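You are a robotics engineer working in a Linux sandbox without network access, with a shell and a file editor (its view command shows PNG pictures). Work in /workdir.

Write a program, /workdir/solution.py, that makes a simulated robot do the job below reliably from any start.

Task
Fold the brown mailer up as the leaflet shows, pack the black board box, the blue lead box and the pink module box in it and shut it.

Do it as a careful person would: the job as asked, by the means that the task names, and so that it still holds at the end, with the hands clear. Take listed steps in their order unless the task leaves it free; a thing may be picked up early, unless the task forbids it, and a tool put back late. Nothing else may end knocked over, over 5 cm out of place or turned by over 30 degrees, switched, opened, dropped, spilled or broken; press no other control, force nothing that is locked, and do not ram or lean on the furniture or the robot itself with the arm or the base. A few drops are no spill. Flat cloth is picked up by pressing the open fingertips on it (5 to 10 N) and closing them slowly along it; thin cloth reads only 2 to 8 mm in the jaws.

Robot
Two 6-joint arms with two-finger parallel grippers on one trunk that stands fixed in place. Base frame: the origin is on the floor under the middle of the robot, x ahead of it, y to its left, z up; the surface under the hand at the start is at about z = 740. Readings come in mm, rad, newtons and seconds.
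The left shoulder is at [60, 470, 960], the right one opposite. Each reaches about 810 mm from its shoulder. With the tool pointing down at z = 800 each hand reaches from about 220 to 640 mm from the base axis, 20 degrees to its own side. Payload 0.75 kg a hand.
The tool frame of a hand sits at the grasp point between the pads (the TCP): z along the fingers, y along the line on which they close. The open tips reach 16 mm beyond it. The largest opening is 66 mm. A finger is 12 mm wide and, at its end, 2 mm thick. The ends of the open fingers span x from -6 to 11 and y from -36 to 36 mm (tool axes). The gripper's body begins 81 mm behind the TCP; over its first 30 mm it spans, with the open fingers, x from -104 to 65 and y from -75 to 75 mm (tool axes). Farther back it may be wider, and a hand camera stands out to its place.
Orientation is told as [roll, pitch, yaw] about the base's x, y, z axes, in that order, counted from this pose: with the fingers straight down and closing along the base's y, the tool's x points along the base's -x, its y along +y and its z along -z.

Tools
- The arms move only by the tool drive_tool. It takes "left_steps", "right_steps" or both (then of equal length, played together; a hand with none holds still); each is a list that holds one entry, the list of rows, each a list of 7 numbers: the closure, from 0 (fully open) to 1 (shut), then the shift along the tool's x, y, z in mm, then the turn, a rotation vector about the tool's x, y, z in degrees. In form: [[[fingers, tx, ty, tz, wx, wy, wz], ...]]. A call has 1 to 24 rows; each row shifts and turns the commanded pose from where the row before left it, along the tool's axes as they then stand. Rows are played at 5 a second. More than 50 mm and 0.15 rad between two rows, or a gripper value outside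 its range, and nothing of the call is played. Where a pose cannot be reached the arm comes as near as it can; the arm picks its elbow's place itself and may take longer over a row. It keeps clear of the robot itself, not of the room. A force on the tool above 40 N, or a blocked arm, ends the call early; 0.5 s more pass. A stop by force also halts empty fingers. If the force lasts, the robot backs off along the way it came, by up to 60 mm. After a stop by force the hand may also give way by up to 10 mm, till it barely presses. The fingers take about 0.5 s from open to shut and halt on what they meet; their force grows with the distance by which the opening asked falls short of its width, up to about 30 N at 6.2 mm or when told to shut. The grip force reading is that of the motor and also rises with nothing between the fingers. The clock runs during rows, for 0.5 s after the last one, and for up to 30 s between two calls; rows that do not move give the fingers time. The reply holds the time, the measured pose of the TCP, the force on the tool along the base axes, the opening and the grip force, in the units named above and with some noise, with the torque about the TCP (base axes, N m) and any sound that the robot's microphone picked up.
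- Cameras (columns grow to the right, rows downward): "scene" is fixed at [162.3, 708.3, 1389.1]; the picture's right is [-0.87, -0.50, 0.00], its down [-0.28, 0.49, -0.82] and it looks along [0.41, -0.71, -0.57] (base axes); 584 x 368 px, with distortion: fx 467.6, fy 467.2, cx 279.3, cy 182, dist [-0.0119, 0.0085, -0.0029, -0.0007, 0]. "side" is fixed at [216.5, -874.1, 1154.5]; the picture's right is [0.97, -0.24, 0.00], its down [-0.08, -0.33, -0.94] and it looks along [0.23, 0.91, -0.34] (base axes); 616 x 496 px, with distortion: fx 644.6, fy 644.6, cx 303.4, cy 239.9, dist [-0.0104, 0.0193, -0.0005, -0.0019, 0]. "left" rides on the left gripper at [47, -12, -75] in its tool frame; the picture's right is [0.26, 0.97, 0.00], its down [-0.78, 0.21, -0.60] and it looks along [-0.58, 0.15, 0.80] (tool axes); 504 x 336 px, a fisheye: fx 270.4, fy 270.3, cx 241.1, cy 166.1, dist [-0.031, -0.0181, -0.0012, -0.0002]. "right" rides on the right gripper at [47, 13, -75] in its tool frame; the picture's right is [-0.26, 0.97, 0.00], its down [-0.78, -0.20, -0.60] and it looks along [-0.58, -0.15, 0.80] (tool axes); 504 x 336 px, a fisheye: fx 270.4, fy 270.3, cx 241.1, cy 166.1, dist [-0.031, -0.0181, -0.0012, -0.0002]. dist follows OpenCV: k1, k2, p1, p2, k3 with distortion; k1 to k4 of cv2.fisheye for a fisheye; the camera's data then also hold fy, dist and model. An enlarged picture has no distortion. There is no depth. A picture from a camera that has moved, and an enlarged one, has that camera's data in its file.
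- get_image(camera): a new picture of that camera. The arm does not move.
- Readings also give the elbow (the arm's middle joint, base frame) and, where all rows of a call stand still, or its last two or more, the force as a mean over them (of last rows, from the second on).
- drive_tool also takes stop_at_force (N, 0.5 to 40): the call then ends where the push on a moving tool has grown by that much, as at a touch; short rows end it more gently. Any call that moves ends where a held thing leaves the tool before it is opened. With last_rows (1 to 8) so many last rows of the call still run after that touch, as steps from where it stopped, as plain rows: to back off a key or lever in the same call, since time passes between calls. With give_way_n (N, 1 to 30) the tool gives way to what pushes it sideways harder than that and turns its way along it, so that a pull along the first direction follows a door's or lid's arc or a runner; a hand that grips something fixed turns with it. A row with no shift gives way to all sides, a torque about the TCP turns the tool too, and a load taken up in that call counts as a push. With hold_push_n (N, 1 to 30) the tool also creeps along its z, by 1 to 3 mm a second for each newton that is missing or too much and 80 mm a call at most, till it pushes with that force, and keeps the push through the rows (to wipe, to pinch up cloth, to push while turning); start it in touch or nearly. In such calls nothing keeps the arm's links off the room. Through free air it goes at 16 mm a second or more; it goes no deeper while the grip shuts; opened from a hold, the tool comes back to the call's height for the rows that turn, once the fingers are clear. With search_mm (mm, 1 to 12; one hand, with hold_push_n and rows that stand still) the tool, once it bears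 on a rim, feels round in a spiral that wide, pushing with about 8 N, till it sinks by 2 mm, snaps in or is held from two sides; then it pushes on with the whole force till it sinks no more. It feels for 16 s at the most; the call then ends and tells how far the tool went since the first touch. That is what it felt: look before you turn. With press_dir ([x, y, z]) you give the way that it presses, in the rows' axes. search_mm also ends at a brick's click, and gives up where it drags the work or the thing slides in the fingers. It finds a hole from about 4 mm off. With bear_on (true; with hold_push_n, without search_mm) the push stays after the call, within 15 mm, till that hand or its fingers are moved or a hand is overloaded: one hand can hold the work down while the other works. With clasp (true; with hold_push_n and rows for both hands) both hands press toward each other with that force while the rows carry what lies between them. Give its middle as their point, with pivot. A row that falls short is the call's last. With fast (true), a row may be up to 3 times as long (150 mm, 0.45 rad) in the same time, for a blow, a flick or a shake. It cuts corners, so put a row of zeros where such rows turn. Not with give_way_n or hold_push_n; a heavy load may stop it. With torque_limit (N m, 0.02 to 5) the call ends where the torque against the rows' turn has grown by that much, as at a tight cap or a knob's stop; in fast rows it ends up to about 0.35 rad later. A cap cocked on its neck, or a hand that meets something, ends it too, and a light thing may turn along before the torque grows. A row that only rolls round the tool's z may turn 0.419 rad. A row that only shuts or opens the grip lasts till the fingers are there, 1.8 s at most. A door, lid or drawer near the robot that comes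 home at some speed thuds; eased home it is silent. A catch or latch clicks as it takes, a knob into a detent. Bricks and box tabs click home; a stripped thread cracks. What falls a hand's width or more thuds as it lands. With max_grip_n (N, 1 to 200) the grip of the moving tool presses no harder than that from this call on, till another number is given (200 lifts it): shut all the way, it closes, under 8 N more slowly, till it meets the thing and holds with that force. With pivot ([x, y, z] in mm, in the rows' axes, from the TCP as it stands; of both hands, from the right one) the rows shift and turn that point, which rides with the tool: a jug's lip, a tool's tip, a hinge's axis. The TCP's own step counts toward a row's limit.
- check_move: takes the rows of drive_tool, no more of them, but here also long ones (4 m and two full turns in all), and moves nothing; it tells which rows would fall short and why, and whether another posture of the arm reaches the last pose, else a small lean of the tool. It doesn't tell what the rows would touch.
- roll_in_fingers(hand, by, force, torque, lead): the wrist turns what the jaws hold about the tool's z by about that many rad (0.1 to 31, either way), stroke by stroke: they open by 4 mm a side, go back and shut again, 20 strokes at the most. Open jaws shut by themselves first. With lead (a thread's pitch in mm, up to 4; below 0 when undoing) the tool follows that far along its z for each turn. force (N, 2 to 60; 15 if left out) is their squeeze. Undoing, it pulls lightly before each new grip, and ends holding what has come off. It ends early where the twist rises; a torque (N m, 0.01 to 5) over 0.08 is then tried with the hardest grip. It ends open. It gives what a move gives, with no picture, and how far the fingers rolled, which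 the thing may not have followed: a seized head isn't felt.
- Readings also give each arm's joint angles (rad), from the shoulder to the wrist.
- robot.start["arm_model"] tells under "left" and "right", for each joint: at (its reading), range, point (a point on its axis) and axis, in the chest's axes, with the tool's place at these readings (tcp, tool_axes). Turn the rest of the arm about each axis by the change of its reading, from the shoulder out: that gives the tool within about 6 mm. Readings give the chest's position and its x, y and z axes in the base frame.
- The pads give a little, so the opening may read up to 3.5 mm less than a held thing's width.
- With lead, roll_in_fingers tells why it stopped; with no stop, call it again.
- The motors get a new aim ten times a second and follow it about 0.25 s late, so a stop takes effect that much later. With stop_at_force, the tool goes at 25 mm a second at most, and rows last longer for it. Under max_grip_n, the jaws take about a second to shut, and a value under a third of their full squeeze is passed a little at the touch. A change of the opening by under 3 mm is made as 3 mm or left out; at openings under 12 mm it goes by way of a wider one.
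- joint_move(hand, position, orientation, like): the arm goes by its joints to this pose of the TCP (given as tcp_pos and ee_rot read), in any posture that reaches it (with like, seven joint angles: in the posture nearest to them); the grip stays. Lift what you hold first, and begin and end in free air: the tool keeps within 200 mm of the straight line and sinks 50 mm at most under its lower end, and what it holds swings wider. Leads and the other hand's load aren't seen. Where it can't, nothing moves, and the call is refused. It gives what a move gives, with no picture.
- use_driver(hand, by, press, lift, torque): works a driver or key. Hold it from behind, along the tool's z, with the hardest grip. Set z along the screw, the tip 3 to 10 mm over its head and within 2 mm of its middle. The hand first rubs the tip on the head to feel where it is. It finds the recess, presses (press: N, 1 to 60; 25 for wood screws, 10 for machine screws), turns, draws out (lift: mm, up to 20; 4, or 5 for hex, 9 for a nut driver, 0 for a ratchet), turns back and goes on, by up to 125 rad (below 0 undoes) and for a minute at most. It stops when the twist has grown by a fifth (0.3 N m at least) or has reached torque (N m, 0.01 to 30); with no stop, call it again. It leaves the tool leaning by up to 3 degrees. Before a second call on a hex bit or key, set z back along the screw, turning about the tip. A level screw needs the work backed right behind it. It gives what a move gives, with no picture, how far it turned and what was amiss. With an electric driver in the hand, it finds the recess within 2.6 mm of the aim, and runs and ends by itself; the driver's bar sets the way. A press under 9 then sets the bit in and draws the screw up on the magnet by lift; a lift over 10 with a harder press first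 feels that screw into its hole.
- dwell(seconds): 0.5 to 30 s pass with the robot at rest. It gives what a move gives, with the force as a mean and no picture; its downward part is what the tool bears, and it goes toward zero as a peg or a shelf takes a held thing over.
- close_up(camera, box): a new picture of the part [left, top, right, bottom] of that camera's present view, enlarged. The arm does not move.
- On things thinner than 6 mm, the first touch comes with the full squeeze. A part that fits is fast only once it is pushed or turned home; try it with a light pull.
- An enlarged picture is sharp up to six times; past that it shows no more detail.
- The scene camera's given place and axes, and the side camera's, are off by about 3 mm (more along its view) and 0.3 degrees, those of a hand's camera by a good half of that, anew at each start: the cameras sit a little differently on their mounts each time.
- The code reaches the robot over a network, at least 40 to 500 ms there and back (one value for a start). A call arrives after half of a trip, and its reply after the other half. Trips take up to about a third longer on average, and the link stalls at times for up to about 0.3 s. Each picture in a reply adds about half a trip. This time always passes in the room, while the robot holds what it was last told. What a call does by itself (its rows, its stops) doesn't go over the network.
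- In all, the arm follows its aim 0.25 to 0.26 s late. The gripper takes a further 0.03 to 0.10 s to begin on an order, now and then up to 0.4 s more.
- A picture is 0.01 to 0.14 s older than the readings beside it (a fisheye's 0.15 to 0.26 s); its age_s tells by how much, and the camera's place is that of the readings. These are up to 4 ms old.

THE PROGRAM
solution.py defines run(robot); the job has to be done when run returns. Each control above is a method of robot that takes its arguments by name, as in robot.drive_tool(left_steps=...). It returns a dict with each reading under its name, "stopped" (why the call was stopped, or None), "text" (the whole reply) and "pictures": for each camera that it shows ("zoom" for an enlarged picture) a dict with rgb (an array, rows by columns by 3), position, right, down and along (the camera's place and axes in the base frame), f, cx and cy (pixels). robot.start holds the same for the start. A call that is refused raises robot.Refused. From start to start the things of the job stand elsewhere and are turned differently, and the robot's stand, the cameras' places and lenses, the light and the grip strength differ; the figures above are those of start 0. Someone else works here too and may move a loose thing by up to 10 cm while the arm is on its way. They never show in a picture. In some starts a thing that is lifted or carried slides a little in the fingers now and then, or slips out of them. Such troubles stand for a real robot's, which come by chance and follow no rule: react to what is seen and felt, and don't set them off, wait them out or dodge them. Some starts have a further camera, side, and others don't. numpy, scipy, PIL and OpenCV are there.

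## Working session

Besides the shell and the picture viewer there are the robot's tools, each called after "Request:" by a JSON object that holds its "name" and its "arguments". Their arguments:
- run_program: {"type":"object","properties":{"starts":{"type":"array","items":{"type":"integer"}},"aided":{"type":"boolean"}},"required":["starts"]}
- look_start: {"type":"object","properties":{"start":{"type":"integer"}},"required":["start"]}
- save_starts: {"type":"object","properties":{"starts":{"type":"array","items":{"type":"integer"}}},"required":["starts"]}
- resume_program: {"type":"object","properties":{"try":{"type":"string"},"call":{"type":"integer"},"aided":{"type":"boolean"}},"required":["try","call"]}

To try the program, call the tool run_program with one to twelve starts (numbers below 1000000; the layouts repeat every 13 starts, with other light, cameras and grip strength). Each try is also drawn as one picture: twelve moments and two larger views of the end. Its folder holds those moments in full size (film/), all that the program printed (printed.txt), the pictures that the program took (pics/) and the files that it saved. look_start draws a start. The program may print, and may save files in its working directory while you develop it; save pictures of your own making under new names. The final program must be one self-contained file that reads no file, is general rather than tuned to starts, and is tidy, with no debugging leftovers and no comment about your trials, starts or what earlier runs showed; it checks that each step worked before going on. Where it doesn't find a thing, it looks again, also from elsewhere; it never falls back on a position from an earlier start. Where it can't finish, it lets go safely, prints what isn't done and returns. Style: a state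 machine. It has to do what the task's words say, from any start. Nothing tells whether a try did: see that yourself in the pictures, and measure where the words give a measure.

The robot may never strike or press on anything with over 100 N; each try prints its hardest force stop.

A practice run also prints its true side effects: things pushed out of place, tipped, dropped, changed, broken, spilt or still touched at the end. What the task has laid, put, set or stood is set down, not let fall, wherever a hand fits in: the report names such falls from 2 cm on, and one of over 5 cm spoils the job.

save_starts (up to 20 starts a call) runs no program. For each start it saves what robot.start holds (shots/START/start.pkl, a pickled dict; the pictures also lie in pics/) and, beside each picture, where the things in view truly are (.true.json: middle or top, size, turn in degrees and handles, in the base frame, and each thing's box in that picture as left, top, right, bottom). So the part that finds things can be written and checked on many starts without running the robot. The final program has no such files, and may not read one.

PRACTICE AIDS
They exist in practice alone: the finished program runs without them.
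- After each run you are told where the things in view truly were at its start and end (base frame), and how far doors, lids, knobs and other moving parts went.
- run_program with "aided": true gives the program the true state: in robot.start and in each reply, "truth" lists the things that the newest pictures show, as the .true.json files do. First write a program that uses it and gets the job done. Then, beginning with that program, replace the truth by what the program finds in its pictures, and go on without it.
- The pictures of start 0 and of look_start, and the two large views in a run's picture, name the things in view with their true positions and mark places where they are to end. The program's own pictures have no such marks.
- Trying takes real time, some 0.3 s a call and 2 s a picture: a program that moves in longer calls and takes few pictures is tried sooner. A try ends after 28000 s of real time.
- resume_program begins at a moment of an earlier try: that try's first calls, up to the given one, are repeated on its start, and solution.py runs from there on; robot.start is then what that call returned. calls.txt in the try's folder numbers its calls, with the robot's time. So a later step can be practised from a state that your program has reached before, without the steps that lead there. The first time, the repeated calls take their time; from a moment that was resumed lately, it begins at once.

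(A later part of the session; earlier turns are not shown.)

```bash
cd /workdir; cat parts/22_track.py; cat parts/40_job.py
```

```text
# ---------------------------------------------------------------- following the mailer

def blank_map():
    """For each square millimetre of the flat blank, the number of its panel counted from one."""
    cells = np.zeros((440, 480), np.uint8)
    for number, outline in enumerate(OUTLINES.values(), 1):
        cv2.fillPoly(cells, [np.round(outline[:, 1::-1] + [240, 140]).astype(np.int32)], number)
    return cells


BLANK_MAP = blank_map()


def panel_at(points):
    cells = np.clip(points[..., :2] + [140.5, 240.5], 0, [439, 479]).astype(int)
    return BLANK_MAP[cells[..., 0], cells[..., 1]].astype(int) - 1


def cut_edges():
    """Points along the edges where the card is cut, and the numbers of their panels."""
    borders = [border_samples(panel[3], 2.5) for panel in PANELS.values()]
    points = [flat[panel_at(flat + 2 * outward) < 0] for flat, outward in borders]
    return np.vstack(points), np.repeat(np.arange(len(points)), list(map(len, points)))


CUT_POINTS, CUT_PANELS = cut_edges()


def add_evidence(cam):
    """Mark where a picture shows card, where it surely does not, and where it has edges."""
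    colours = cam["colours"]
    light = (brownness(colours) < 0.06) & (colours.mean(-1) > 0.55)
    cam["votes"] = is_card(colours).astype(np.float32) - light
    shade = np.log(colours.sum(-1) + 0.2)
    slope = np.hypot(cv2.Sobel(shade, -1, 1, 0), cv2.Sobel(shade, -1, 0, 1)) / 8
    edges = cv2.GaussianBlur(np.minimum(slope / 0.06, 1), (0, 0), 1) - 0.33
    cam["edges"] = np.where(grown(cam["votes"] > 0, 3), edges, 0).astype(np.float32)


def support(views, mailer):
    """How well the pictures bear out a mailer, by its silhouette and its cut edges."""
    frames = mailer.frames()
    rots, shifts = map(np.array, zip(*frames.values()))
    places = np.einsum("nij,nj->ni", rots[CUT_PANELS], CUT_POINTS) + shifts[CUT_PANELS]
    local = (places - shifts[:, None]) @ rots
    numbers = np.arange(len(frames))[:, None]
    total = 0.0
    for cam in views:
        total += (cam["votes"] * silhouette(cam, frames)).sum()
        ray = (cam["position"] - shifts[:, None]) @ rots - local
        part = (CARD / 2 - local[..., 2]) / (ray[..., 2] + 1e-9)
        covered = (part > 0.01) & (panel_at(local + part[..., None] * ray) == numbers)
        pixels = project(cam, places[~covered.any(0)])
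        once = np.unique(pixels // 4 @ [1, 9999], return_index=True)[1]
        total += 30 * np.nansum(sample(cam["edges"], pixels[None, once]))
    return total


def scan(views, mailer, move, steps):
    """The best of these steps along one way in which the mailer may differ."""
    options = [mailer.changed(move, step * np.array(list(move.values()))) for step in steps]
    gains = [support(views, option) - 5 * abs(step) for option, step in zip(options, steps)]
    return options[int(np.argmax(gains))]


def refined(views, mailer, creases, reaches):
    keys = [*PLACE, *creases]
    x = fit_contours(lambda x: (views, mailer.changed(keys, x)),
                     [15, 15, 5] + [3] * len(creases), reaches)[0]
    return mailer.changed(keys, x)


def located(views, mailer):
    """The mailer, slid and turned to about where the pictures show it."""
    for cam in views:
        add_evidence(cam)
    for steps in (np.arange(-120, 121, 12), np.arange(-36, 37, 6), np.arange(-9, 10, 3)):
        for move in ({"x": 1}, {"y": 1}, {"heading": 0.3}):
            mailer = scan(views, mailer, move, steps)
    return mailer


def has_moved(views, mailer):
    seen = located(views, mailer)
    shift = np.linalg.norm(seen.origin - mailer.origin) + 2 * abs(seen.heading - mailer.heading)
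    log('   glance',round(shift),round(support(views, seen)),round(support(views, mailer)))
    return shift > 8 and support(views, seen) > 1.15 * support(views, mailer)


def track(views, mailer, creases):
    """The mailer as the pictures show it, starting from how it is thought to be."""
    mailer = refined(views, located(views, mailer), [], [8, 5])
    moves = [{name: 1} for name in creases]
    moves += [{name: 1, parent: -1} for name in creases for parent in creases
              if parent == PANELS[name][0] and PANELS[name][2] == PANELS[parent][2]]
    fits = []
    for order in (moves, moves[::-1]):
        fit = mailer
        for span, step in ((20, 4), (88, 4), (24, 3), (6, 1)):
            for move in order:
                fit = scan(views, fit, move, np.arange(-span, span + 1, step))
        fits.append(refined(views, fit, creases, [5, 3]))
    return max(fits, key=lambda fit: support(views, fit))


# ---------------------------------------------------------------- the job

HOLD = 19.0         # N asked of a hand that pins the mailer
LIGHT_HOLD = 14.0
CLASP = 4.0         # N asked of each hand that slides it by its side walls
SETTING_TIME = 15   # s for which a crease is kept overbent, so that it springs back less
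WALL_TIME = 45      # the same for the front and the back wall
WING_BEND = 152     # degrees from which a wing springs back to square
MIDDLE_U = 4.0      # the middle of the room that the tuck flap leaves
GRIP_OFFSET = 6.0   # a box is held this far off its middle, to keep the hand from the lid
OVERVIEW = ((-30, 260, 250), (-160, 160, 280))      # places of a hand's camera, from the mailer
FLAP_VIEWS = {"target": (0, 150, 30), "eyes": ((-40, 330, 230), (-150, 200, 230))}
LID_VIEWS = {"target": (30, 0, 110), "eyes": ((-40, 250, 320), (-130, 170, 330))}
BACK_WALL_PLACE, BOX_PLACE = (330, -20), (398, -20)     # where the arms reach the work best
PACKING = {"black": -40, "blue": 42, "pink": 1.5}       # the order, and the places across the floor
TABLE_VIEWS = [((260, 300, 1060), (440, 340, TABLE)), ((360, 260, 1060), (600, 240, TABLE)),
               ((290, 400, 1040), (360, 420, TABLE)), ((330, 170, 1070), (420, 40, TABLE)),
               ((420, 380, 1040), (600, 380, TABLE)), ((420, 170, 1090), (620, 60, TABLE))]
TABLE_MAP = table_grid(10)
WORK_AREA = {"right": -365, "left": 275}     # the hands sweep low between these y
LIFT_STEPS = np.r_[6.5:20:0.75, 20:40:1.25]


class Workplace:
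    """What is known of the things on the table, and the moves and looks that all steps share."""

    def __init__(self, robot):
        self.body = Body(robot)
        self.arms, self.move = self.body.arms, self.body.move
        self.eyes = Eyes(robot, self.body)
        self.mailer, self.items, self.held = None, dict.fromkeys(SIZES), None
        self.bare, self.pinning = np.zeros(TABLE_MAP.shape[:2], bool), None

    def angle(self, hand, *creases):
        return sum(self.mailer.angles[sided(hand, name)] for name in creases)

    def at(self, hand, u, v, z, pose=None, push=None, finger=0.0, **more):
        """A goal in the mailer's frame, told for the left hand and mirrored for the right."""
        s, m = SIGN[hand], self.mailer
        if pose is not None:
            more["axes"] = m.axes @ attitude(hand, *pose)
        if push is not None:
            more["force"] = m.axes @ (np.array(push, float) * [1, s, 1])
        return Goal(m.to_base([u, s * v, z]), finger=s * finger, **more)

    def on(self, hand, panel, point, angles, pose=None, push=None, ride=False, **more):
        """A goal at a point of a panel, told in the flat blank, for the creases at these angles.
        The push turns with the panel; the pose does so with ride."""
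        s = SIGN[hand]
        folded = self.mailer.supposing({sided(hand, name): a for name, a in angles.items()})
        rot, shift = folded.frames()[sided(hand, panel)]
        goal = self.at(hand, 0, 0, 0, pose, **more)
        goal.point = rot @ (np.array(point, float) * [1, s, 1]) + shift
        if ride:
            goal.axes = rot @ attitude(hand, *pose)
        if push is not None:
            goal.force = rot @ (np.array(push, float) * [1, s, 1])
        return goal

    def place_of(self, hand, finger=0.0):
        """Where the fingertips are, in the terms of at()."""
        tip, axes = self.arms[hand].pose()
        return self.mailer.to_local(tip + SIGN[hand] * finger * axes[:, 1]) * [1, SIGN[hand], 1]

    def pin(self, hand, above, near, onto, down, look=True):
        """Pin the mailer to the table, making sure on the way that it lies where it did."""
        self.move({hand: above})
        if look:
            self.glance()
        self.move({hand: near}, settle=True)
        self.move({hand: [onto, Goal(force=-down * UP, rows=2)]})
        self.pinning = hand
        if look:
            self.glance()

    def hold(self, hand, u, v, pose, back=0, down=HOLD, look=True):
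        """Pin a flat panel with the shut fingertips."""
        self.pin(hand, [self.at(hand, u - back, v, 75, pose, grip=1.0)],
                 [self.at(hand, u - back, v, 20), self.at(hand, u, v, 16)],
                 self.at(hand, u, v, 4, pace=6), down, look)

    def hold_rim(self, hand, down=LIGHT_HOLD):
        """Pin a side wall with one fingertip on its top and the other outside it. The outer one
        is led against the wall; then the gap narrows, so that the wall is not wedged in it."""
        def at(v, z, gap, **more):
            return self.at(hand, 10, v, z, (0, 55, 0), finger=-gap / 2, grip=1 - gap / 66, **more)

        self.pin(hand, [at(140, 100, 16)], [at(112, 66.5, 16), at(95.5, 66.5, 16, pace=4)],
                 at(97.5, 59, 9.2, pace=3), 0)
        for force in (3, down):
            self.move({hand: [Goal(force=-force * UP, rows=2)]})
            say(self,hand,'rim',-4.6)
            if not -8 < self.arms[hand].lag()[2] < 7:
                raise Trouble("the fingers are not astride the edge of the wall")

    def let_go(self, *hands, height=70):
        self.move({hand: [Goal(force=np.zeros(3), rows=2), Goal(shift=8 * UP, pace=4),
                          Goal(shift=(height - 8) * UP)] for hand in hands})

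    def reach_in(self, hand, u, v, pose, back=10, down=HOLD):
        """Pin the floor between the standing walls."""
        self.move({hand: [self.gate(hand, grip=1.0), self.at(hand, u - back - 10, v + 20, 125, pose)]})
        self.hold(hand, u, v, pose, back, down)

    def reach_out(self, hand):
        v = self.place_of(hand)[1]
        self.move({hand: [Goal(force=np.zeros(3), rows=2), Goal(shift=10 * UP, pace=5),
                          self.at(hand, -5, v, 30), self.at(hand, -20, v + 10, 125),
                          self.at(hand, -60, 210, 140), self.at(hand, -60, 210, 140, (0, 10, 0, 60))]})

    def withdraw(self, hand):
        """Take a hand back from whatever it touches. It keeps a box that it holds."""
        arm, gap = self.arms[hand], self.body.gap(hand)
        carrying = self.held is not None and self.held.hand == hand
        grip = None if carrying or gap < 1 else max(0.0, 1 - (gap + 14) / 66)
        self.move({hand: [Goal(force=np.zeros(3), rows=3), Goal(grip=grip, rows=3)]},
                  **({} if carrying else {"max_grip_n": 200}))
        tip, axes = arm.pose(arm.aim)
        if not carrying and self.mailer and np.linalg.norm(tip - self.mailer.origin) < 320:
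            with suppress(Trouble):
                self.move({hand: [Goal(shift=8 * UP, pace=4), Goal(shift=-60 * axes[:, 2], pace=15)]})
        self.move({hand: [Goal(shift=max(0, TABLE + 130 - arm.pose()[0][2]) * UP, pace=20)]})
        if self.mailer and self.mailer.angles["back"] > 30:
            self.move({hand: [self.aside(hand)]})

    def withdraw_both(self):
        """The hand that pins the mailer leaves last, so that the other does not drag it along."""
        for hand in sorted(HANDS, key=lambda hand: hand == self.pinning):
            with suppress(Trouble, self.body.robot.Refused):
                self.withdraw(hand)

    def aside(self, hand):
        """A place beside the box from which the way to all others is free."""
        return self.at(hand, -50, 230, 130)

    def gate(self, hand, **more):
        """The place from which a hand goes into the box, with its slim side to the lid."""
        return self.at(hand, -60, 210, 130, (0, 15, 10, 190), **more)

    def wait(self, seconds):
        for left in range(seconds, 0, -30):
            self.body.robot.dwell(seconds=min(left, 30))

    def brace(self, hand, push, rows=4, down=HOLD):
        """The goal for the holding hand that answers this push of the working hand."""
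        force = self.mailer.axes @ (np.array(push, float) * [1, SIGN[hand], 1])
        return {OTHER[hand]: [Goal(force=-down * UP - force, rows=rows)]}

    def meet_edge(self, hand, u, v, push):
        """Push the outer finger along the table against the edge of a flat flap, firmly enough
        to lift that edge by friction. Gives the height at which the fingertip reads there.
        It comes aslant, since a tip that is pushed away from the shoulder digs in."""
        def at(z, off=0, **more):
            return self.at(hand, u + 0.8 * off, v + off, z, finger=JAW, **more)

        self.move({hand: [at(70, 10, pose=(0, 8), grip=0.0), at(13, 10)]}, settle=True)
        self.move({hand: [at(-3, 10, pace=5, push=(0, 0, -2)), Goal(rows=2)]})
        level = self.place_of(hand, JAW)[2]
        self.move({hand: [at(level - 1, push=(0, -push, -2.5), rows=7), Goal(rows=3)],
                   **self.brace(hand, (0, -0.85 * push, 0), rows=8)})
        say(self,hand,f'met {level:.1f}',JAW)
        felt = np.clip(self.place_of(hand, JAW)[1] - v - 3, -8, 1)
        self.mailer = self.mailer.changed(PLACE, SIGN[hand] * felt * self.mailer.axes[:2, 1])
        self.move({hand: [at(level - 1, rows=3),
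                          *(at(level + rise, push=(0, -push, 0), rows=6) for rise in (1, 3, 5))]})
        return level

    # ------------------------------------------------------------ looking

    def viewpoint(self, hand, eye, target):
        """The goal that puts a hand's camera at eye, with the target just off the fingertips."""
        x, y, z = np.subtract(target, eye)
        lean = np.degrees(np.arctan2(-SIGN[hand] * y, -z))
        axes = attitude(hand, 0, lean, np.degrees(np.arctan2(x, np.hypot(y, z))) - 19)
        return Goal(eye + axes @ [-47, 0, 91], axes, grip=0.0, force=np.zeros(3))

    def look_at_mailer(self, hands=HANDS, target=(20, 0, 30), eyes=OVERVIEW):
        """Pictures from these hands, each from several places, and from the fixed cameras."""
        origin = np.clip(self.mailer.origin, [340, -70, TABLE], [420, 30, TABLE])
        views = []
        for eye in eyes:
            self.move({hand: [self.viewpoint(hand, origin + np.multiply(eye, [1, SIGN[hand], 1]),
                                             self.mailer.to_base(np.multiply(target, [1, SIGN[hand], 1]))),
                              Goal(rows=2)] for hand in hands})
            views += self.eyes.look(*hands)
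        for hand in hands if eyes is OVERVIEW else ():
            self.arms[hand].follow_drift()
        return views + self.eyes.look(*self.eyes.fixed, middle=self.mailer.to_base([30, 0, 60]))

    def inspect(self, creases=(), hands=HANDS, **aim):
        """Measure where the mailer lies and how far these creases are folded."""
        views = self.look_at_mailer(hands, **aim)
        before(self,views,creases)
        self.mailer = track(views, self.mailer, creases)
        after(self,creases)

    def glance(self):
        """Make sure, without moving a hand, that the mailer lies where it was last seen."""
        views = self.eyes.look(*HANDS, *self.eyes.fixed, middle=self.mailer.to_base([30, 0, 60]))
        note(self,'GLANCE',views=views)
        if has_moved(views, self.mailer):
            raise Trouble("the mailer has been moved")

    def survey(self):
        """Find the blank, and learn from it where the hands and cameras truly are."""
        first = [self.eyes.shoot(name) for name in self.eyes.nudges]
        self.eyes.learn_colours(first)
        blank, _ = find_blank(first)
        x, y = np.clip([blank.x, blank.y], [330, -70], [380, 30])
        views = []
        for dx, dy, z, *pose in ((-30, 150, 160, 30, 30, -15), (0, 140, 120, 0, 20, 0),
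                                 (-40, 150, 170, -25, 0, -8), (20, 150, 110, -55, 0, 15),
                                 (50, 190, 140, -85, 0, 0), (-50, 175, 165, -72, 0, 5),
                                 (-40, 170, 190, 0, 35, 0)):
            self.move({hand: [Goal(np.array([x + dx, y + s * dy, TABLE + z]),
                                   attitude(hand, *pose), grip=0.0), Goal(rows=2)]
                       for hand, s in SIGN.items()})
            views += [self.eyes.shoot(hand) for hand in HANDS]
        views += [self.eyes.shoot(name, blank.to_base([70, 0, 0])) for name in self.eyes.fixed]
        self.eyes.learn_colours(views)
        blank, score = find_blank(views)
        mailer, agree = self.eyes.calibrate(views, blank)
        if score < 0.55 or agree < 800:
            raise Trouble("the flat mailer is not to be seen")
        if any(has_moved(list(map(self.eyes.placed, part)), mailer) for part in (first, views[-4:])):
            raise Trouble("the mailer has been moved")
        self.mailer = mailer
        note(self, 'survey', score, agree, [np.degrees(a.offsets) for a in self.arms.values()], views=views)

    def lost(self):
        return [name for name, item in self.items.items() if not item]

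    def is_inside(self, item, margin=0):
        return (np.abs(self.mailer.to_local(item.centre)[:2]) - [WALL_U, WALL_V] < margin).all()

    def look_into_tray(self, hand):
        """Look for the lost boxes from over the folded mailer's floor."""
        self.move({hand: [self.gate(hand, grip=0.0)]})
        for v in (45, 15):
            self.move({hand: [self.at(hand, -6, v, 110, (0, 0, 16, 180)), Goal(rows=2)]})
            views = self.eyes.look(hand); note(self,'inbox',self.lost(),views=views)
            self.items.update({name: find_in_tray(views, self.mailer, name) for name in self.lost()})
        self.move({hand: [self.gate(hand)]})

    def find_items(self):
        """Look from one place after another till the lost boxes are found."""
        for hand in HANDS:
            if self.lost() and min(self.angle(side, "outer") for side in HANDS) > 80:
                self.look_into_tray(hand)
        for eye, target in TABLE_VIEWS:
            if not self.lost():
                return
            self.move({hand: [self.viewpoint(hand, np.multiply(eye, [1, s, 1]),
                                             np.multiply(target, [1, s, 1])), Goal(rows=2)]
                       for hand, s in SIGN.items()})
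            views = self.eyes.look(*HANDS, *self.eyes.fixed)
            note(self,'table',views=views)
            for cam in views:
                self.bare = self.bare | is_table(sample(cam["colours"], project(cam, TABLE_MAP)))
            self.items.update({name: find_item(views, name) for name in self.lost()})
        if self.lost():
            raise Trouble(f"the {self.lost()[0]} box is not to be seen")

    # ------------------------------------------------------------ sliding

    def press_points(self, start, end, pose):
        """Two places of the mailer, far apart, that the hands reach all along a slide: on the
        top of a side wall that stands, else on flat card."""
        rims = {hand: (10, s * 99.5) for hand, s in SIGN.items() if self.angle(hand, "outer") > 80}
        spots = [(0, s * v) for v in (195, 145) for hand, s in SIGN.items() if hand not in rims]
        if max(start.angles.values()) < 10:
            spots += [(u, s * v) for u, v in ((-80, 70), (85, 70), (170, 60), (240, 45))
                      for s in (1, -1)]

        def fits(hand, spot):
            tips = [mailer.to_base([*spot, CARD]) for mailer in (start, end)]
            return all(tip[0] > 250 and self.arms[hand].spare_reach(
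                tip + 70 * UP, attitude(hand, *pose)) > 5 for tip in tips)

        def width(pair):
            return min((m.axes[:2, :2] @ np.subtract(*pair))[1] for m in (start, end))

        lefts, rights = ([rims[hand]] if hand in rims else [spot for spot in spots if fits(hand, spot)]
                         for hand in HANDS)
        pairs = [(a, b) for a in lefts for b in rights]
        if not pairs or max(map(width, pairs)) < 130:
            raise Trouble("the mailer lies out of reach")
        return dict(zip(HANDS, max(pairs, key=width)))

    def slide(self, x, y, heading):
        """Bring the mailer toward a place, turning it by 40 degrees at most."""
        start = self.mailer
        way = np.array([x - start.x, y - start.y, wrap(heading - start.heading)])
        way[2] = np.clip(way[2], -40, 40)
        stages = [start.changed(PLACE, part * way) for part in np.linspace(0, 1, 7)]
        if min(self.angle(hand, "outer") for hand in HANDS) > 80:
            self.slide_clasped(stages)
        else:
            self.slide_pressed(stages)

    def slide_clasped(self, stages):
        """Lead the mailer through these places between the fingertips, by its side walls."""
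        def at(hand, mailer, v, z=40, push=0.0, **more):
            return Goal(mailer.to_base([10, SIGN[hand] * v, z]), attitude(hand, 0, 55), grip=1.0,
                        force=-SIGN[hand] * push * mailer.axes[:, 1], **more)

        start, end = stages[0], stages[-1]
        self.move({hand: [at(hand, start, 145, 100)] for hand in HANDS})
        self.glance()
        self.move({hand: [at(hand, start, 120)] for hand in HANDS}, settle=True)
        self.move({hand: [at(hand, stage, 105, push=CLASP, rows=4) for stage in stages] for hand in HANDS})
        for h in HANDS: say(self,h,'clasped')
        self.mailer = end
        self.move({hand: [at(hand, end, 105, rows=3), at(hand, end, 125, pace=5), at(hand, end, 145, 100)]
                   for hand in HANDS})

    def slide_pressed(self, stages):
        """Draw the mailer through these places with the fingertips pressed on it.
        Tips that push away from the robot dig in, so they trail and press less."""
        start, end = stages[0], stages[-1]
        pose = (0, 20, -12 if end.x - start.x > 20 else 0)

        def over(hand, spot, z, **more):
            return Goal(start.to_base([*spot, z]), attitude(hand, *pose), grip=1.0, **more)

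        def drawing(hand):
            arm = self.arms[hand]
            tips = [mailer.to_base(start.to_local(arm.pose(arm.aim)[0])) for mailer in stages]
            ease = np.clip(self.body.load(hand) - 12, 0, 12) * (tips[-1][0] > tips[0][0] + 15)
            return [Goal(tip + 0.8 * ease * UP, force=1.7 * unit(tip - before) - 6 * UP, pace=10)
                    for before, tip in zip(tips, tips[1:])]

        for hand, spot in self.press_points(start, end, pose).items():
            if self.angle(hand, "outer") > 80:
                self.hold_rim(hand, 6)
            else:
                self.pin(hand, [over(hand, spot, 70)], [over(hand, spot, 14)],
                         over(hand, spot, 1, pace=5), 6, look=hand == "left")
        self.move({hand: drawing(hand) for hand in HANDS})
        for h in HANDS: say(self,h,'drew')
        self.mailer = end
        self.let_go(*HANDS)
```

```bash
cd /workdir; cat parts/50_walls.py; cat parts/70_states.py
```

```text
class Folding(Workplace):
    """The steps that make a tray of the blank."""

    def by_wing(self, back, wing, lid=0.0, tipped=0.0, reach=116, **more):
        """The right hand's goal while it holds its wing, with the back wall at this angle and
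        the floor tipped up about the front crease."""
        goal = self.on("right", "wing", (182, reach, CARD / 2),
                       {"back": back, "lid": lid, "wing": wing}, (0, 90, 0, 180), ride=True, **more)
        rot = turn(self.mailer.axes[:, 1], -tipped)
        crease = self.mailer.to_base([-WALL_U, 0, CARD / 2])
        goal.point, goal.axes = crease + rot @ (goal.point - crease), rot @ goal.axes
        return goal

    def raise_wing(self):
        """Bend up the right wing, which serves as a handle for the walls."""
        self.hold("left", 172, 35, (0, 35, 6))
        level = self.meet_edge("right", 178, 141, 4.5)

        def edge(a, push):
            return self.on("right", "wing", (178, 141, level * cosd(a)), {"wing": a},
                           (0, 8), (0, -push, 0), finger=JAW)

        self.move({"right": [edge(a, 4) for a in [*LIFT_STEPS, *range(40, 81, 4)]]})
        self.wait(6)
        self.mailer.angles["right wing"] = 38
        self.move({"right": [*(edge(a, 0) for a in range(72, 30, -8)),
                             self.at("right", 170, 175, 70, (0, 20))],
                   **self.brace("right", (0, 0, 0))})
        self.let_go("left")

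    def take_wing(self):
        back, wing = self.angle("right", "back"), self.angle("right", "wing")
        lid = self.angle("right", "lid") if back > 15 else 0
        u, v, z, lean = (np.interp(back, [0, 80], ends)
                         for ends in ((150, 60), (180, 240), (110, 170), (35, 50)))
        self.move({"right": [self.at("right", u, v, z, (0, lean, 0, 90), grip=0.68),
                             self.by_wing(back, wing, lid, reach=152 + back / 4)]}, settle=True)
        self.move({"right": [self.by_wing(back, wing, lid, pace=8), Goal(grip=1.0, rows=4)]})
        say(self,'right','wing')
        if self.body.gap("right") < 0.8:
            raise Trouble("the wing is not in the fingers")

    def start_front_crease(self):
        """Pin the front wall and tip up the rest, so that the wall's edge stays off the table."""
        def tipping(angles):
            return {"right": [self.by_wing(0, 40 - 0.4 * a, tipped=a) for a in angles]}

        self.move(tipping(range(4, 53, 4)))
        self.wait(8)
        self.move(tipping(range(48, 19, -4)))
        self.let_go("left")
        self.move(tipping(range(16, -1, -4)))
        self.mailer.angles["front"] = 22

    def fold_back_wall(self):
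        self.hold("left", 0, 185, (0, 28, 0), look=False)
        self.move({"right": [self.by_wing(b, np.interp(b, [0, 100, 160], [40, 0, -35]))
                             for b in np.arange(self.angle("right", "back") + 4, 149, 4)]})

        def ridge(b, off=0, **more):
            return self.on("left", "lid", (LID_U + 7, 30, -off), {"back": b, "lid": 6},
                           (0, 20, -8), **more)

        self.let_go("left", height=90)
        self.move({"left": [ridge(138, shift=50 * UP), ridge(138, 8)]}, settle=True)
        self.move({"left": [ridge(b, push=(0, 0, (b - 136) * 0.6)) for b in range(138, 155, 2)],
                   "right": [self.by_wing(b, -35) for b in range(148, 161, 2)]})
        self.move({"right": [self.by_wing(160, -35, lid) for lid in range(-2, -15, -3)]})
        self.wait(WALL_TIME); say(self,'left','ridge'); see(self,'ridge',size=400)
        self.move({"left": [ridge(140, push=(0, 0, 0), rows=4), ridge(140, shift=50 * UP)],
                   "right": [self.by_wing(146, -30, rows=4)]})
        self.hold("left", 0, 185, (0, 28, 0), look=False)
        self.move({"right": [*(self.by_wing(b, np.interp(b, [88, 160], [-7, -35]))
                               for b in range(138, 87, -5)),
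                             Goal(grip=0.3, rows=3), self.by_wing(90, -7, reach=180)]})
        self.mailer.angles.update({"back": 90, "lid": 1, "right wing": -5,
                                   "left back ear": -39, "right back ear": -39})
        self.move({"right": [self.at("right", 60, 240, 170, (0, 50, 0, 90)),
                             self.at("right", -40, 220, 150, (0, 10))]})
        self.let_go("left")

    def fold_front_wall(self):
        def edge(a, effort=1.0, off=0, **more):
            grip, slope = np.interp(a, [90, 116], [0, 0.4]), max(0, 68 - a)
            pose = (66, np.interp(a, [60, 150], [20, 24]), -10)
            aside = np.interp(a, [50, 110], [0, 1])
            push = (np.interp(a, [20, 100, 150], [3.5, 3, 1.5]), -2.5 * aside,
                    np.interp(a, [20, 60, 160], [2, 2.5, 4]))
            clear = np.interp(a, [30, 70], [0, 90])
            point = (-LID_U + 11 * cosd(slope) - off * cosd(clear), -25 - 8 * aside,
                     -11 * sind(slope) - off * sind(clear))
            return self.on("right", "front", point, {"front": a}, pose, effort * np.array(push),
                           finger=JAW * (1 - grip), grip=grip, **more)

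        start = self.mailer.angles["front"]
        self.hold("left", 27, 120, (0, 36, 9), back=17)
        self.move({"right": [edge(start, 0, 14, shift=60 * UP), edge(start, 0, 14)]}, settle=True)
        self.move({"right": [edge(start, rows=6)], **self.brace("right", (3, 0, 0), 6)})
        say(self,'left'); see(self,'met',save=False)
        self.move({"right": [edge(a) for a in np.arange(start + 3, 121, 4)]})
        angle = 120
        for effort in (7, 11, 15, 18, 21, 23):
            slant = min(angle + 25, 176)
            push = effort * np.array([sind(slant) / 2, 0.12, cosd(slant) / 1.35])
            goal = edge(angle + 4, rows=4)
            goal.force = self.mailer.axes @ push
            self.move({"right": [goal], **self.brace("right", push * [1, -1, 0], 4, HOLD - 2)})
            u, _, z = self.place_of("right", 0.6 * JAW)
            angle = np.clip(np.degrees(np.arctan2(z - 3, -u - WALL_U)), 120, 150)
            say(self,'right',f'{effort} {angle:.0f}',JAW*.6); say(self,'left'); see(self,'top',save=False)
        self.wait(WALL_TIME); say(self,'right','top',JAW*.6); see(self,'top',size=300)
        self.mailer.angles.update({"front": 92, "left front ear": -30, "right front ear": -30})
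        self.move({"right": [*(edge(a, 0) for a in range(150, 69, -10)),
                             self.at("right", -90, -20, 85, (66, 10), finger=JAW),
                             self.at("right", -70, 210, 130, (0, 10))],
                   **self.brace("right", (0, 0, 0))})
        self.move({"left": [Goal(force=np.zeros(3), rows=2), self.at("left", 20, 125, 25, pace=6),
                            self.at("left", 0, 200, 60), self.at("left", -60, 210, 130, (0, 20))]})

    def fold_ear(self, hand, wall):
        """Sweep an ear round with the shut fingertips, low down so that the wall stays."""
        name, ahead = wall + " ear", wall == "back"
        start = self.mailer.angles[sided(hand, name)]

        def face(a, reach=43, off=0, **more):
            point = ((WALL_U + 15) * (1 if ahead else -1), EAR_V + reach,
                     np.interp(a, [0, 60, 100], [-9, -6, -3]) - off)
            pitches = [0, 10, 12, 16] if ahead else [4, 4, -6, -15]
            pose = (0, np.interp(a, [70, 140], [50, 50 if ahead else 40]),
                    np.interp(a, [0, 40, 140, 170], pitches), -70)
            goal = self.on(hand, name, point, {name: a}, pose, **more)
            goal.point[2] = TABLE + np.interp(a, [0, 90, 140], [20, 20, 13])
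            return goal

        if start > 20:
            before = self.at(hand, 10 if ahead else -10, 195, 50, (0, 50, 8, -70))
        else:
            before = face(start, 95, 13, shift=30 * UP) if ahead else face(start, 43, 13, shift=70 * UP)
        self.move({hand: [before, face(start, 43, 13)]}, settle=True)
        self.move({hand: [face(a, push=(0, 0, np.interp(a - start, [0, 18, 170], [0.3, 1.1, 1.4])))
                          for a in np.linspace(start, 146, 27)]})
        self.wait(SETTING_TIME)
        self.mailer.angles[sided(hand, name)] = 88
        self.move({hand: [*(face(a, push=(0, 0, 0)) for a in range(140, 69, -10)),
                          self.at(hand, 10 if ahead else -10, 195, 60)]})

    def on_flap(self, hand, outer, bow, reach, off, pose=None, push=None, u=0, **more):
        """A goal outside a side flap's inner panel; bow is the fold of its two upper creases."""
        return self.on(hand, "inner", (u, INNER_V + reach, -off),
                       {"outer": outer, "rim": bow / 2, "inner": bow / 2}, pose, push, **more)

    def start_flap(self, hand):
        """Lift a side flap by its edge till that edge stays off the table."""
        level = self.meet_edge(hand, 0, EDGE_V, 4)

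        def edge(a, push):
            return self.on_flap(hand, 0, a, EDGE_V - INNER_V, -level * cosd(a), (0, 8),
                                push * np.array([0, -cosd(min(a, 15)), sind(min(a, 15))]), finger=JAW)

        self.move({hand: [edge(a, 4) for a in LIFT_STEPS]})
        sag = np.clip(-self.arms[hand].lag()[2], 0, 10)
        say(self,hand,'Z lifted',JAW)
        self.move({hand: [edge(a, 4) for a in np.arange(39, 40 + 1.4 * sag, 1.25)]})
        say(self,hand,'Z more',JAW)
        self.wait(10)
        self.mailer.angles.update({hand + " rim": 10, hand + " inner": 10})
        self.move({hand: [*(edge(a, 0) for a in range(34, 15, -6)),
                          self.at(hand, 0, 245, 40, finger=JAW)],
                   **self.brace(hand, (0, 0, 0))})

    def raise_side_wall(self, hand):
        """Get one open finger under the flap's edge and carry the wall up against the ears."""
        outer, bow = self.angle(hand, "outer"), self.angle(hand, "rim", "inner")

        def under(outer, bow, push=0.0, off=0, **more):
            slope = max(0, 55 - outer - bow)
            goal = self.on_flap(hand, outer, bow, 57 - 14 * cosd(slope) + off, 14 * sind(slope),
                                (0, np.interp(outer, [30, 80], [38, 46]), 4), (0, 0, push),
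                                finger=JAW, grip=0.0, **more)
            goal.point[2] = max(goal.point[2], TABLE + 4)
            return goal

        self.move({hand: [under(outer, bow, off=22, u=14)]}, settle=True)
        self.move({hand: [under(outer, bow, 0.8, pace=5)], **self.brace(hand, (0, -0.8, 0))})
        self.move({hand: [under(a, bow + min(a - outer, 12), 1.2)
                          for a in np.arange(outer + 2, 91, 3)]})
        see(self,'up',at=(0,SIGN[hand]*100,60),size=300,cam='scene')
        self.move({hand: [under(a, bow + 4) for a in range(84, 25, -7)]})
        self.bend_rim(hand, max(bow, 18) + 4)

    def bend_rim(self, hand, inner):
        """Take the wall up again just above its two upper creases, where the lever favours the
        lower one; unless that is creased well, the inner panel hangs too high to lock."""
        def face(outer, rim, reach, push=0, **more):
            return self.on(hand, "inner", (0, INNER_V + reach, 0),
                           {"outer": outer, "rim": rim, "inner": inner}, (0, 46, 8), (0, 0, push),
                           finger=JAW, grip=0.0, **more)

        self.move({hand: [face(30, 0, 10, pace=10)]}, settle=True)
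        reach = 10 - np.clip(self.arms[hand].lag()[2], -3, 3)
        say(self,hand,'free',JAW); see(self,'free',at=(0,SIGN[hand]*100,60),size=300,cam='scene')
        self.move({hand: [face(a, 0, reach, np.interp(a, [36, 70], [0, 1.5])) for a in range(33, 91, 3)]})
        say(self,hand,'near',JAW); see(self,'near',at=(0,SIGN[hand]*100,60),size=300,cam='scene')
        self.move({hand: [face(90, 5, reach, 5, rows=5),
                          *(face(90, a, reach, 6) for a in range(10, 81, 5))],
                   **self.brace(hand, (0, -4, 0), 5)})
        say(self,hand,'bent',JAW); see(self,'bent',at=(0,SIGN[hand]*100,60),size=300)
        self.wait(SETTING_TIME)
        self.mailer.angles.update({hand + " outer": 52, hand + " rim": 48, hand + " inner": 18})
        self.move({hand: [face(90, 55, reach, rows=4), *(face(a, 45, 15) for a in range(85, 34, -10)),
                          self.at(hand, -20, 220, 140, (0, 20))],
                   **self.brace(hand, (0, 0, 0))})

    def astride(self, hand, z, grip, lean, off=0, **more):
        """A goal with one finger on each side of a standing side wall."""
        return self.at(hand, -10, WALL_V + 2.5 + off, z, (0, lean, 9, 184),
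                       finger=-max(JAW * (1 - grip), 6), grip=grip, **more)

    def roll_side_wall(self, hand):
        """Press the inner panel over and down with one finger; the other ends outside the wall."""
        outer, bow = self.angle(hand, "outer"), self.angle(hand, "rim", "inner")

        def face(outer, bow, push=0.0, off=0, grip=0.0, **more):
            return self.on_flap(hand, outer, bow, 39, 2 + off,
                                (0, np.interp(bow, [60, 110], [22, 12]), 9, 190), (0, 0, push),
                                -10, finger=JAW * (1 - grip), grip=grip, **more)

        self.move({hand: [self.at(hand, -50, 220, 140, (0, 15, 10, 190), grip=0.0)]})
        if bow > 95:
            self.move({hand: [self.astride(hand, z, 0.0, 25, off=50) for z in (90, 37)]}, settle=True)
            self.move({hand: [self.astride(hand, 46, 0.0, 25, push=(0, -1.5, 0), pace=5)]})
        else:
            self.move({hand: [face(outer, bow, off=18, shift=max(0, outer + bow - 120) * UP),
                              face(outer, bow, off=18)]}, settle=True)
            say(self,hand,'before',JAW); see(self,'before',at=(0,SIGN[hand]*70,50),size=300,cam='scene')
            self.move({hand: [*(face(a, min(100, bow + 0.3 * (a - outer)), 1)
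                                for a in np.linspace(outer, 91, 12)),
                              face(91, 100, 2, rows=5),
                              *(face(91, 100, 2, grip=grip) for grip in (0.05, 0.1, 0.15, 0.2))]})
        say(self,hand,'rolled',JAW*.8); see(self,'rolled',at=(0,SIGN[hand]*70,50),size=300,cam='scene')
        self.move({hand: [self.astride(hand, z, grip, lean, push=(0, 0, -2), rows=2) for z, grip, lean in
                          ((41, 0.23, 11), (33, 0.28, 9), (27, 0.33, 6), (22, 0.38, 3))]})
        self.wait(SETTING_TIME)
        say(self,hand,'low',JAW*.62); see(self,'down',at=(0,SIGN[hand]*70,50),size=300,cam='scene')

    def lock_side_wall(self, hand):
        """Pinch the inner panel against the outer wall and draw it down till its tabs click."""
        clicks = self.body.clicks
        for squeeze in (8, 12, 12):
            self.move({hand: [self.astride(hand, z, grip, 0, push=(0, 0, 0))
                              for z, grip in np.linspace((22, 0.44), (27, 1), 9)]}, max_grip_n=200)
            say(self,hand,'pinch'); see(self,'pinch',cam='scene',save=False)
            if self.body.gap(hand) > 11:        # the tabs are dragging on the floor
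                self.move({hand: [self.astride(hand, 33, 1, 0, push=(0, 0, 3), rows=4), Goal(rows=2)]})
                say(self,hand,'pinch up')
            if not 5 < self.body.gap(hand) < 20:
                raise Trouble("the side wall does not fold flat")
            self.move({hand: [Goal(rows=3),
                              self.astride(hand, 10, 1, 0, push=(0, 0, -3 - squeeze), rows=12),
                              Goal(rows=3)]}, max_grip_n=squeeze)
            say(self,hand,'slid'); see(self,'slid',save=False,cam='scene')
            self.move({hand: [Goal(force=np.zeros(3), rows=2), Goal(grip=0.6, rows=3),
                              self.astride(hand, 23, 0.6, 0, pace=8)]}, max_grip_n=200)
            if self.body.clicks >= clicks + 2:
                break
        self.mailer.angles.update({hand + " outer": 90, hand + " rim": 90, hand + " inner": 90})
        self.move({hand: [Goal(shift=60 * UP, pace=15), self.gate(hand)]})

    def seat_side_wall(self, hand):
        """Press on the rim with the flank of the fingers, so that the tabs go right home."""
        def over(z, **more):
            return self.at(hand, -5, 86, z, (0, 50, 4, -70), grip=1.0, **more)

        self.move({hand: [self.at(hand, -40, 190, 120, (0, 30, 0, -30)), over(84)]}, settle=True)
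        self.move({hand: [over(66, pace=5), over(61, push=(0, 0, -9), rows=5), Goal(rows=3)]})
        say(self,hand,'seat')
        self.move({hand: [over(66, push=(0, 0, 0), rows=3), over(88, pace=10),
                          self.at(hand, -60, 210, 130, (0, 20))]})


# ---------------------------------------------------------------- the state machine

class Job(Folding, Packing, Closing):
    """Each state does one step and looks at what came of it. The next state is the first
    step that, by what was seen, is not yet done; after trouble it is "recover"."""

    TRIES = {"survey": 3, "search": 12, "centre": 10, "side_wall": 5, "pack": 7, "recover": 30}

    AT_BOX_PLACE = ("ears", "side_wall", "pack", "wing", "lid")

    def __init__(self, robot):
        super().__init__(robot)
        self.tries, self.watched = {}, []
        self.clicked, self.packed = dict.fromkeys(HANDS, 0), set()

    def work(self, state=("survey",)):
        """Go from state to state; gives the state at which it gave up, or None."""
        while state:
            mark(self,state)
            self.tries[state] = self.tried(*state) + 1
            if self.tries[state] > self.TRIES.get(state[0], 4):
                return state
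            try:
                getattr(self, "do_" + state[0])(*state[1:])
                state = self.next_state()
            except (Trouble, ValueError, self.body.robot.Refused) as trouble:
                print("trouble:", trouble)
                oops(self,trouble)
                state = ("recover",)

    def tried(self, *state):
        return self.tries.get(state, 0)

    def next_state(self):
        if self.mailer is None:
            return ("survey",)
        if self.lost():
            return ("search",)
        state = self.next_fold() or self.next_box() or self.next_lid_step()
        if state and state[0] in self.AT_BOX_PLACE and self.has_strayed(self.tried(*state)):
            return ("clear", self.held.name) if self.held else ("centre", BOX_PLACE)
        return state

    def next_fold(self):
        open_sides = [hand for hand in ("right", "left") if not self.is_locked(hand)]
        if self.packed or not open_sides:
            return None
        if self.in_the_way():
            return "clear", (self.held or self.in_the_way()[0]).name
        if max(self.angle(hand, "outer", "rim", "inner") for hand in HANDS) < 10:
            state = self.next_wall()
            if state:
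                return state
        for hand in open_sides:
            if self.open_ears(hand) and self.angle(hand, "outer") < 20:
                return "ears", hand
        return "side_wall", open_sides[0]

    def next_wall(self):
        angles = self.mailer.angles
        if angles["back"] < 84 - 2 * self.tried("back_wall") and angles["front"] < 60:
            if not self.is_at(BACK_WALL_PLACE):
                return "centre", BACK_WALL_PLACE
            return ("handle",) if angles["back"] < 15 and angles["right wing"] < 25 else ("back_wall",)
        if not self.is_at(BOX_PLACE):
            return "centre", BOX_PLACE
        ears = max(self.angle(hand, "front ear") for hand in HANDS)
        if ears < 30 and angles["front"] < 93 - 2 * self.tried("front_wall"):
            return ("front_wall",)

    def next_box(self):
        for name in PACKING:
            if name not in self.packed and not self.is_in_place(name):
                return "pack", name
            self.packed.add(name)

    def next_lid_step(self):
        """A wing that stands short of square would land on the side wall."""
        if self.mailer.angles["lid"] < 45:
            for hand in ("right", "left"):
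                if self.angle(hand, "wing") < 87 + self.tried("lid") - self.tried("wing", hand):
                    return "wing", hand
        if self.mailer.angles["lid"] < 86:
            return ("lid",)

    def has_strayed(self, tries):
        """Whether the mailer is far from its place, and has sides by which to draw it back.
        Less is allowed for a step that has been tried before."""
        return not self.is_at(BOX_PLACE, max(0, 14 - 7 * tries)) and all(
            self.is_locked(hand) or self.angle(hand, "outer") < 10 for hand in HANDS)

    def is_at(self, place, slack=0):
        slack += self.tried("centre", place)
        miss = np.abs([self.mailer.x - place[0], self.mailer.y - place[1], wrap(self.mailer.heading)])
        return (miss < [9 + slack, 12 + slack, 3.5 + slack / 2]).all()

    def is_in_place(self, name):
        item, slack = self.items[name], 4 * self.tried("pack", name) ** 2
        miss = self.mailer.to_local(item.centre)[1] - PACKING[name]
        twist = wrap(item.heading - self.mailer.heading, 180)
        return not self.held and self.is_inside(item) and max(abs(miss), abs(twist)) < 8 + slack

    def open_ears(self, hand):
        return [wall for wall in ("front", "back")
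                if self.angle(hand, wall + " ear") < 80 - 3 * self.tried("ears", hand)]

    def is_locked(self, hand):
        """An outer wall that is not locked springs open."""
        return self.angle(hand, "outer") > 84 and self.clicked[hand] + self.tried("side_wall", hand) > 2

    def watch(self, *creases, hands=HANDS):
        """Name the creases that the step will change."""
        self.watched = [name for name in CREASES
                        if any(name == sided(hand, crease) for hand in hands for crease in creases)]

    def do_recover(self):
        if self.held:
            with suppress(Trouble):
                self.check_grip()
        self.withdraw_both()
        if self.mailer:
            self.inspect(self.watched, [OTHER[self.held.hand]] if self.held else HANDS)

    def do_survey(self):
        self.survey()

    def do_search(self):
        self.find_items()

    def do_clear(self, name):
        self.watch()
        self.pick(name)
        self.park()
        if not self.in_the_way():
            self.inspect()

    def do_centre(self, place):
        self.watch()
        self.slide(*place, 0)
        self.inspect()

    def do_handle(self):
        self.watch("wing", hands=["right"])
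        self.raise_wing()
        self.inspect(self.watched)

    def do_back_wall(self):
        self.watch("front", "back", "lid", "back ear", "wing")
        if self.mailer.angles["front"] < 12 and self.mailer.angles["back"] < 15:
            self.hold("left", -74, 60, (-20, 15, 2))
            self.take_wing()
            self.start_front_crease()
            self.inspect(["front"], ["left"], target=(-60, 0, 10))
            if self.mailer.angles["front"] < 12:
                raise Trouble("the front wall has stayed flat")
        else:
            self.take_wing()
        self.fold_back_wall()
        self.inspect(self.watched)

    def do_front_wall(self):
        self.watch("front", "back", "front ear")
        self.fold_front_wall()
        self.inspect(self.watched)

    def do_ears(self, hand):
        self.watch("front", "back", "front ear", "back ear", hands=[hand])
        self.reach_in(OTHER[hand], -2, 15, (0, 21, 9, 190), down=LIGHT_HOLD + 2)
        self.move({hand: [self.at(hand, -60, 190, 110, (0, 30, 0, -30), grip=1.0)]})
        for wall in self.open_ears(hand):
            self.fold_ear(hand, wall)
        self.move({hand: [self.at(hand, -60, 210, 130, (0, 20))]})
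        self.reach_out(OTHER[hand])
        self.inspect(self.watched)

    def do_side_wall(self, hand):
        self.watch("outer", "rim", "inner", hands=[hand])
        self.reach_in(OTHER[hand], -2, 45 if hand == "right" else 41, (0, 19, 9, 190))
        if self.angle(hand, "outer", "rim", "inner") < 12:
            self.start_flap(hand)
            self.inspect(self.watched, [hand], **FLAP_VIEWS)
            if self.angle(hand, "outer", "rim", "inner") < 10:
                raise Trouble("the side flap has stayed flat")
        if self.angle(hand, "outer") < 30:
            self.raise_side_wall(hand)
            self.inspect(self.watched, [hand], **FLAP_VIEWS)
            if self.angle(hand, "outer") < 30:
                raise Trouble("the side wall has not come up")
        clicks = self.body.clicks
        self.roll_side_wall(hand)
        self.lock_side_wall(hand)
        self.seat_side_wall(hand)
        self.clicked[hand] += self.body.clicks - clicks
        self.reach_out(OTHER[hand])
        self.inspect([hand + " outer", "front", "back"] if self.clicked[hand] >= 2 else self.watched)

    def do_pack(self, name):
        self.watch()
        if len(self.packed) == 2 and not self.held and not self.is_inside(self.items[name]):
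            self.spread(self.items[name].hand)
        self.pick(name)
        self.put(PACKING[name] + (0, 0, -4, 4)[(self.tried("pack", name) - 1) % 4])
        self.inspect()

    def do_wing(self, hand):
        self.watch("lid", "wing", hands=[hand])
        self.hold_contents(OTHER[hand])
        self.fold_wing(hand, WING_BEND + 4 * (self.tried("wing", hand) - 1))
        self.leave_contents(OTHER[hand])
        self.inspect(self.watched, **LID_VIEWS)

    def do_lid(self):
        self.watch("lid", "tuck")
        self.hold_rim("left")
        if self.mailer.angles["tuck"] < 45:
            self.crease_tuck()
            self.inspect(self.watched, ["right"], **LID_VIEWS)
            if self.mailer.angles["tuck"] < 45:
                raise Trouble("the tuck flap has stayed straight")
        self.watch("lid", "tuck", "wing")
        self.tuck_in()
        self.inspect(["lid", "tuck"])

    def give_up(self, state):
        """Put back a box that is held, clear the hands and tell what is left to do."""
        if self.held:
            with suppress(Trouble, self.body.robot.Refused):
                item = self.held
                self.carry(80, *(self.at_item(item, item.grip_height + z) for z in (80, 14)))
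                self.set_down(self.at_item(item, item.grip_height), 16)
        self.withdraw_both()
        left_out = [name for name in PACKING if name not in self.packed]
        print(f"Not done: the step {' '.join(map(str, state))} failed. The mailer is not shut",
              f"and these boxes are not packed: {', '.join(left_out)}." if left_out else "yet.")


def run(robot):
    job = Job(robot)
    failed = job.work()
    if failed:
        job.give_up(failed)
    else:
        print("The mailer is folded, packed and shut.")
```

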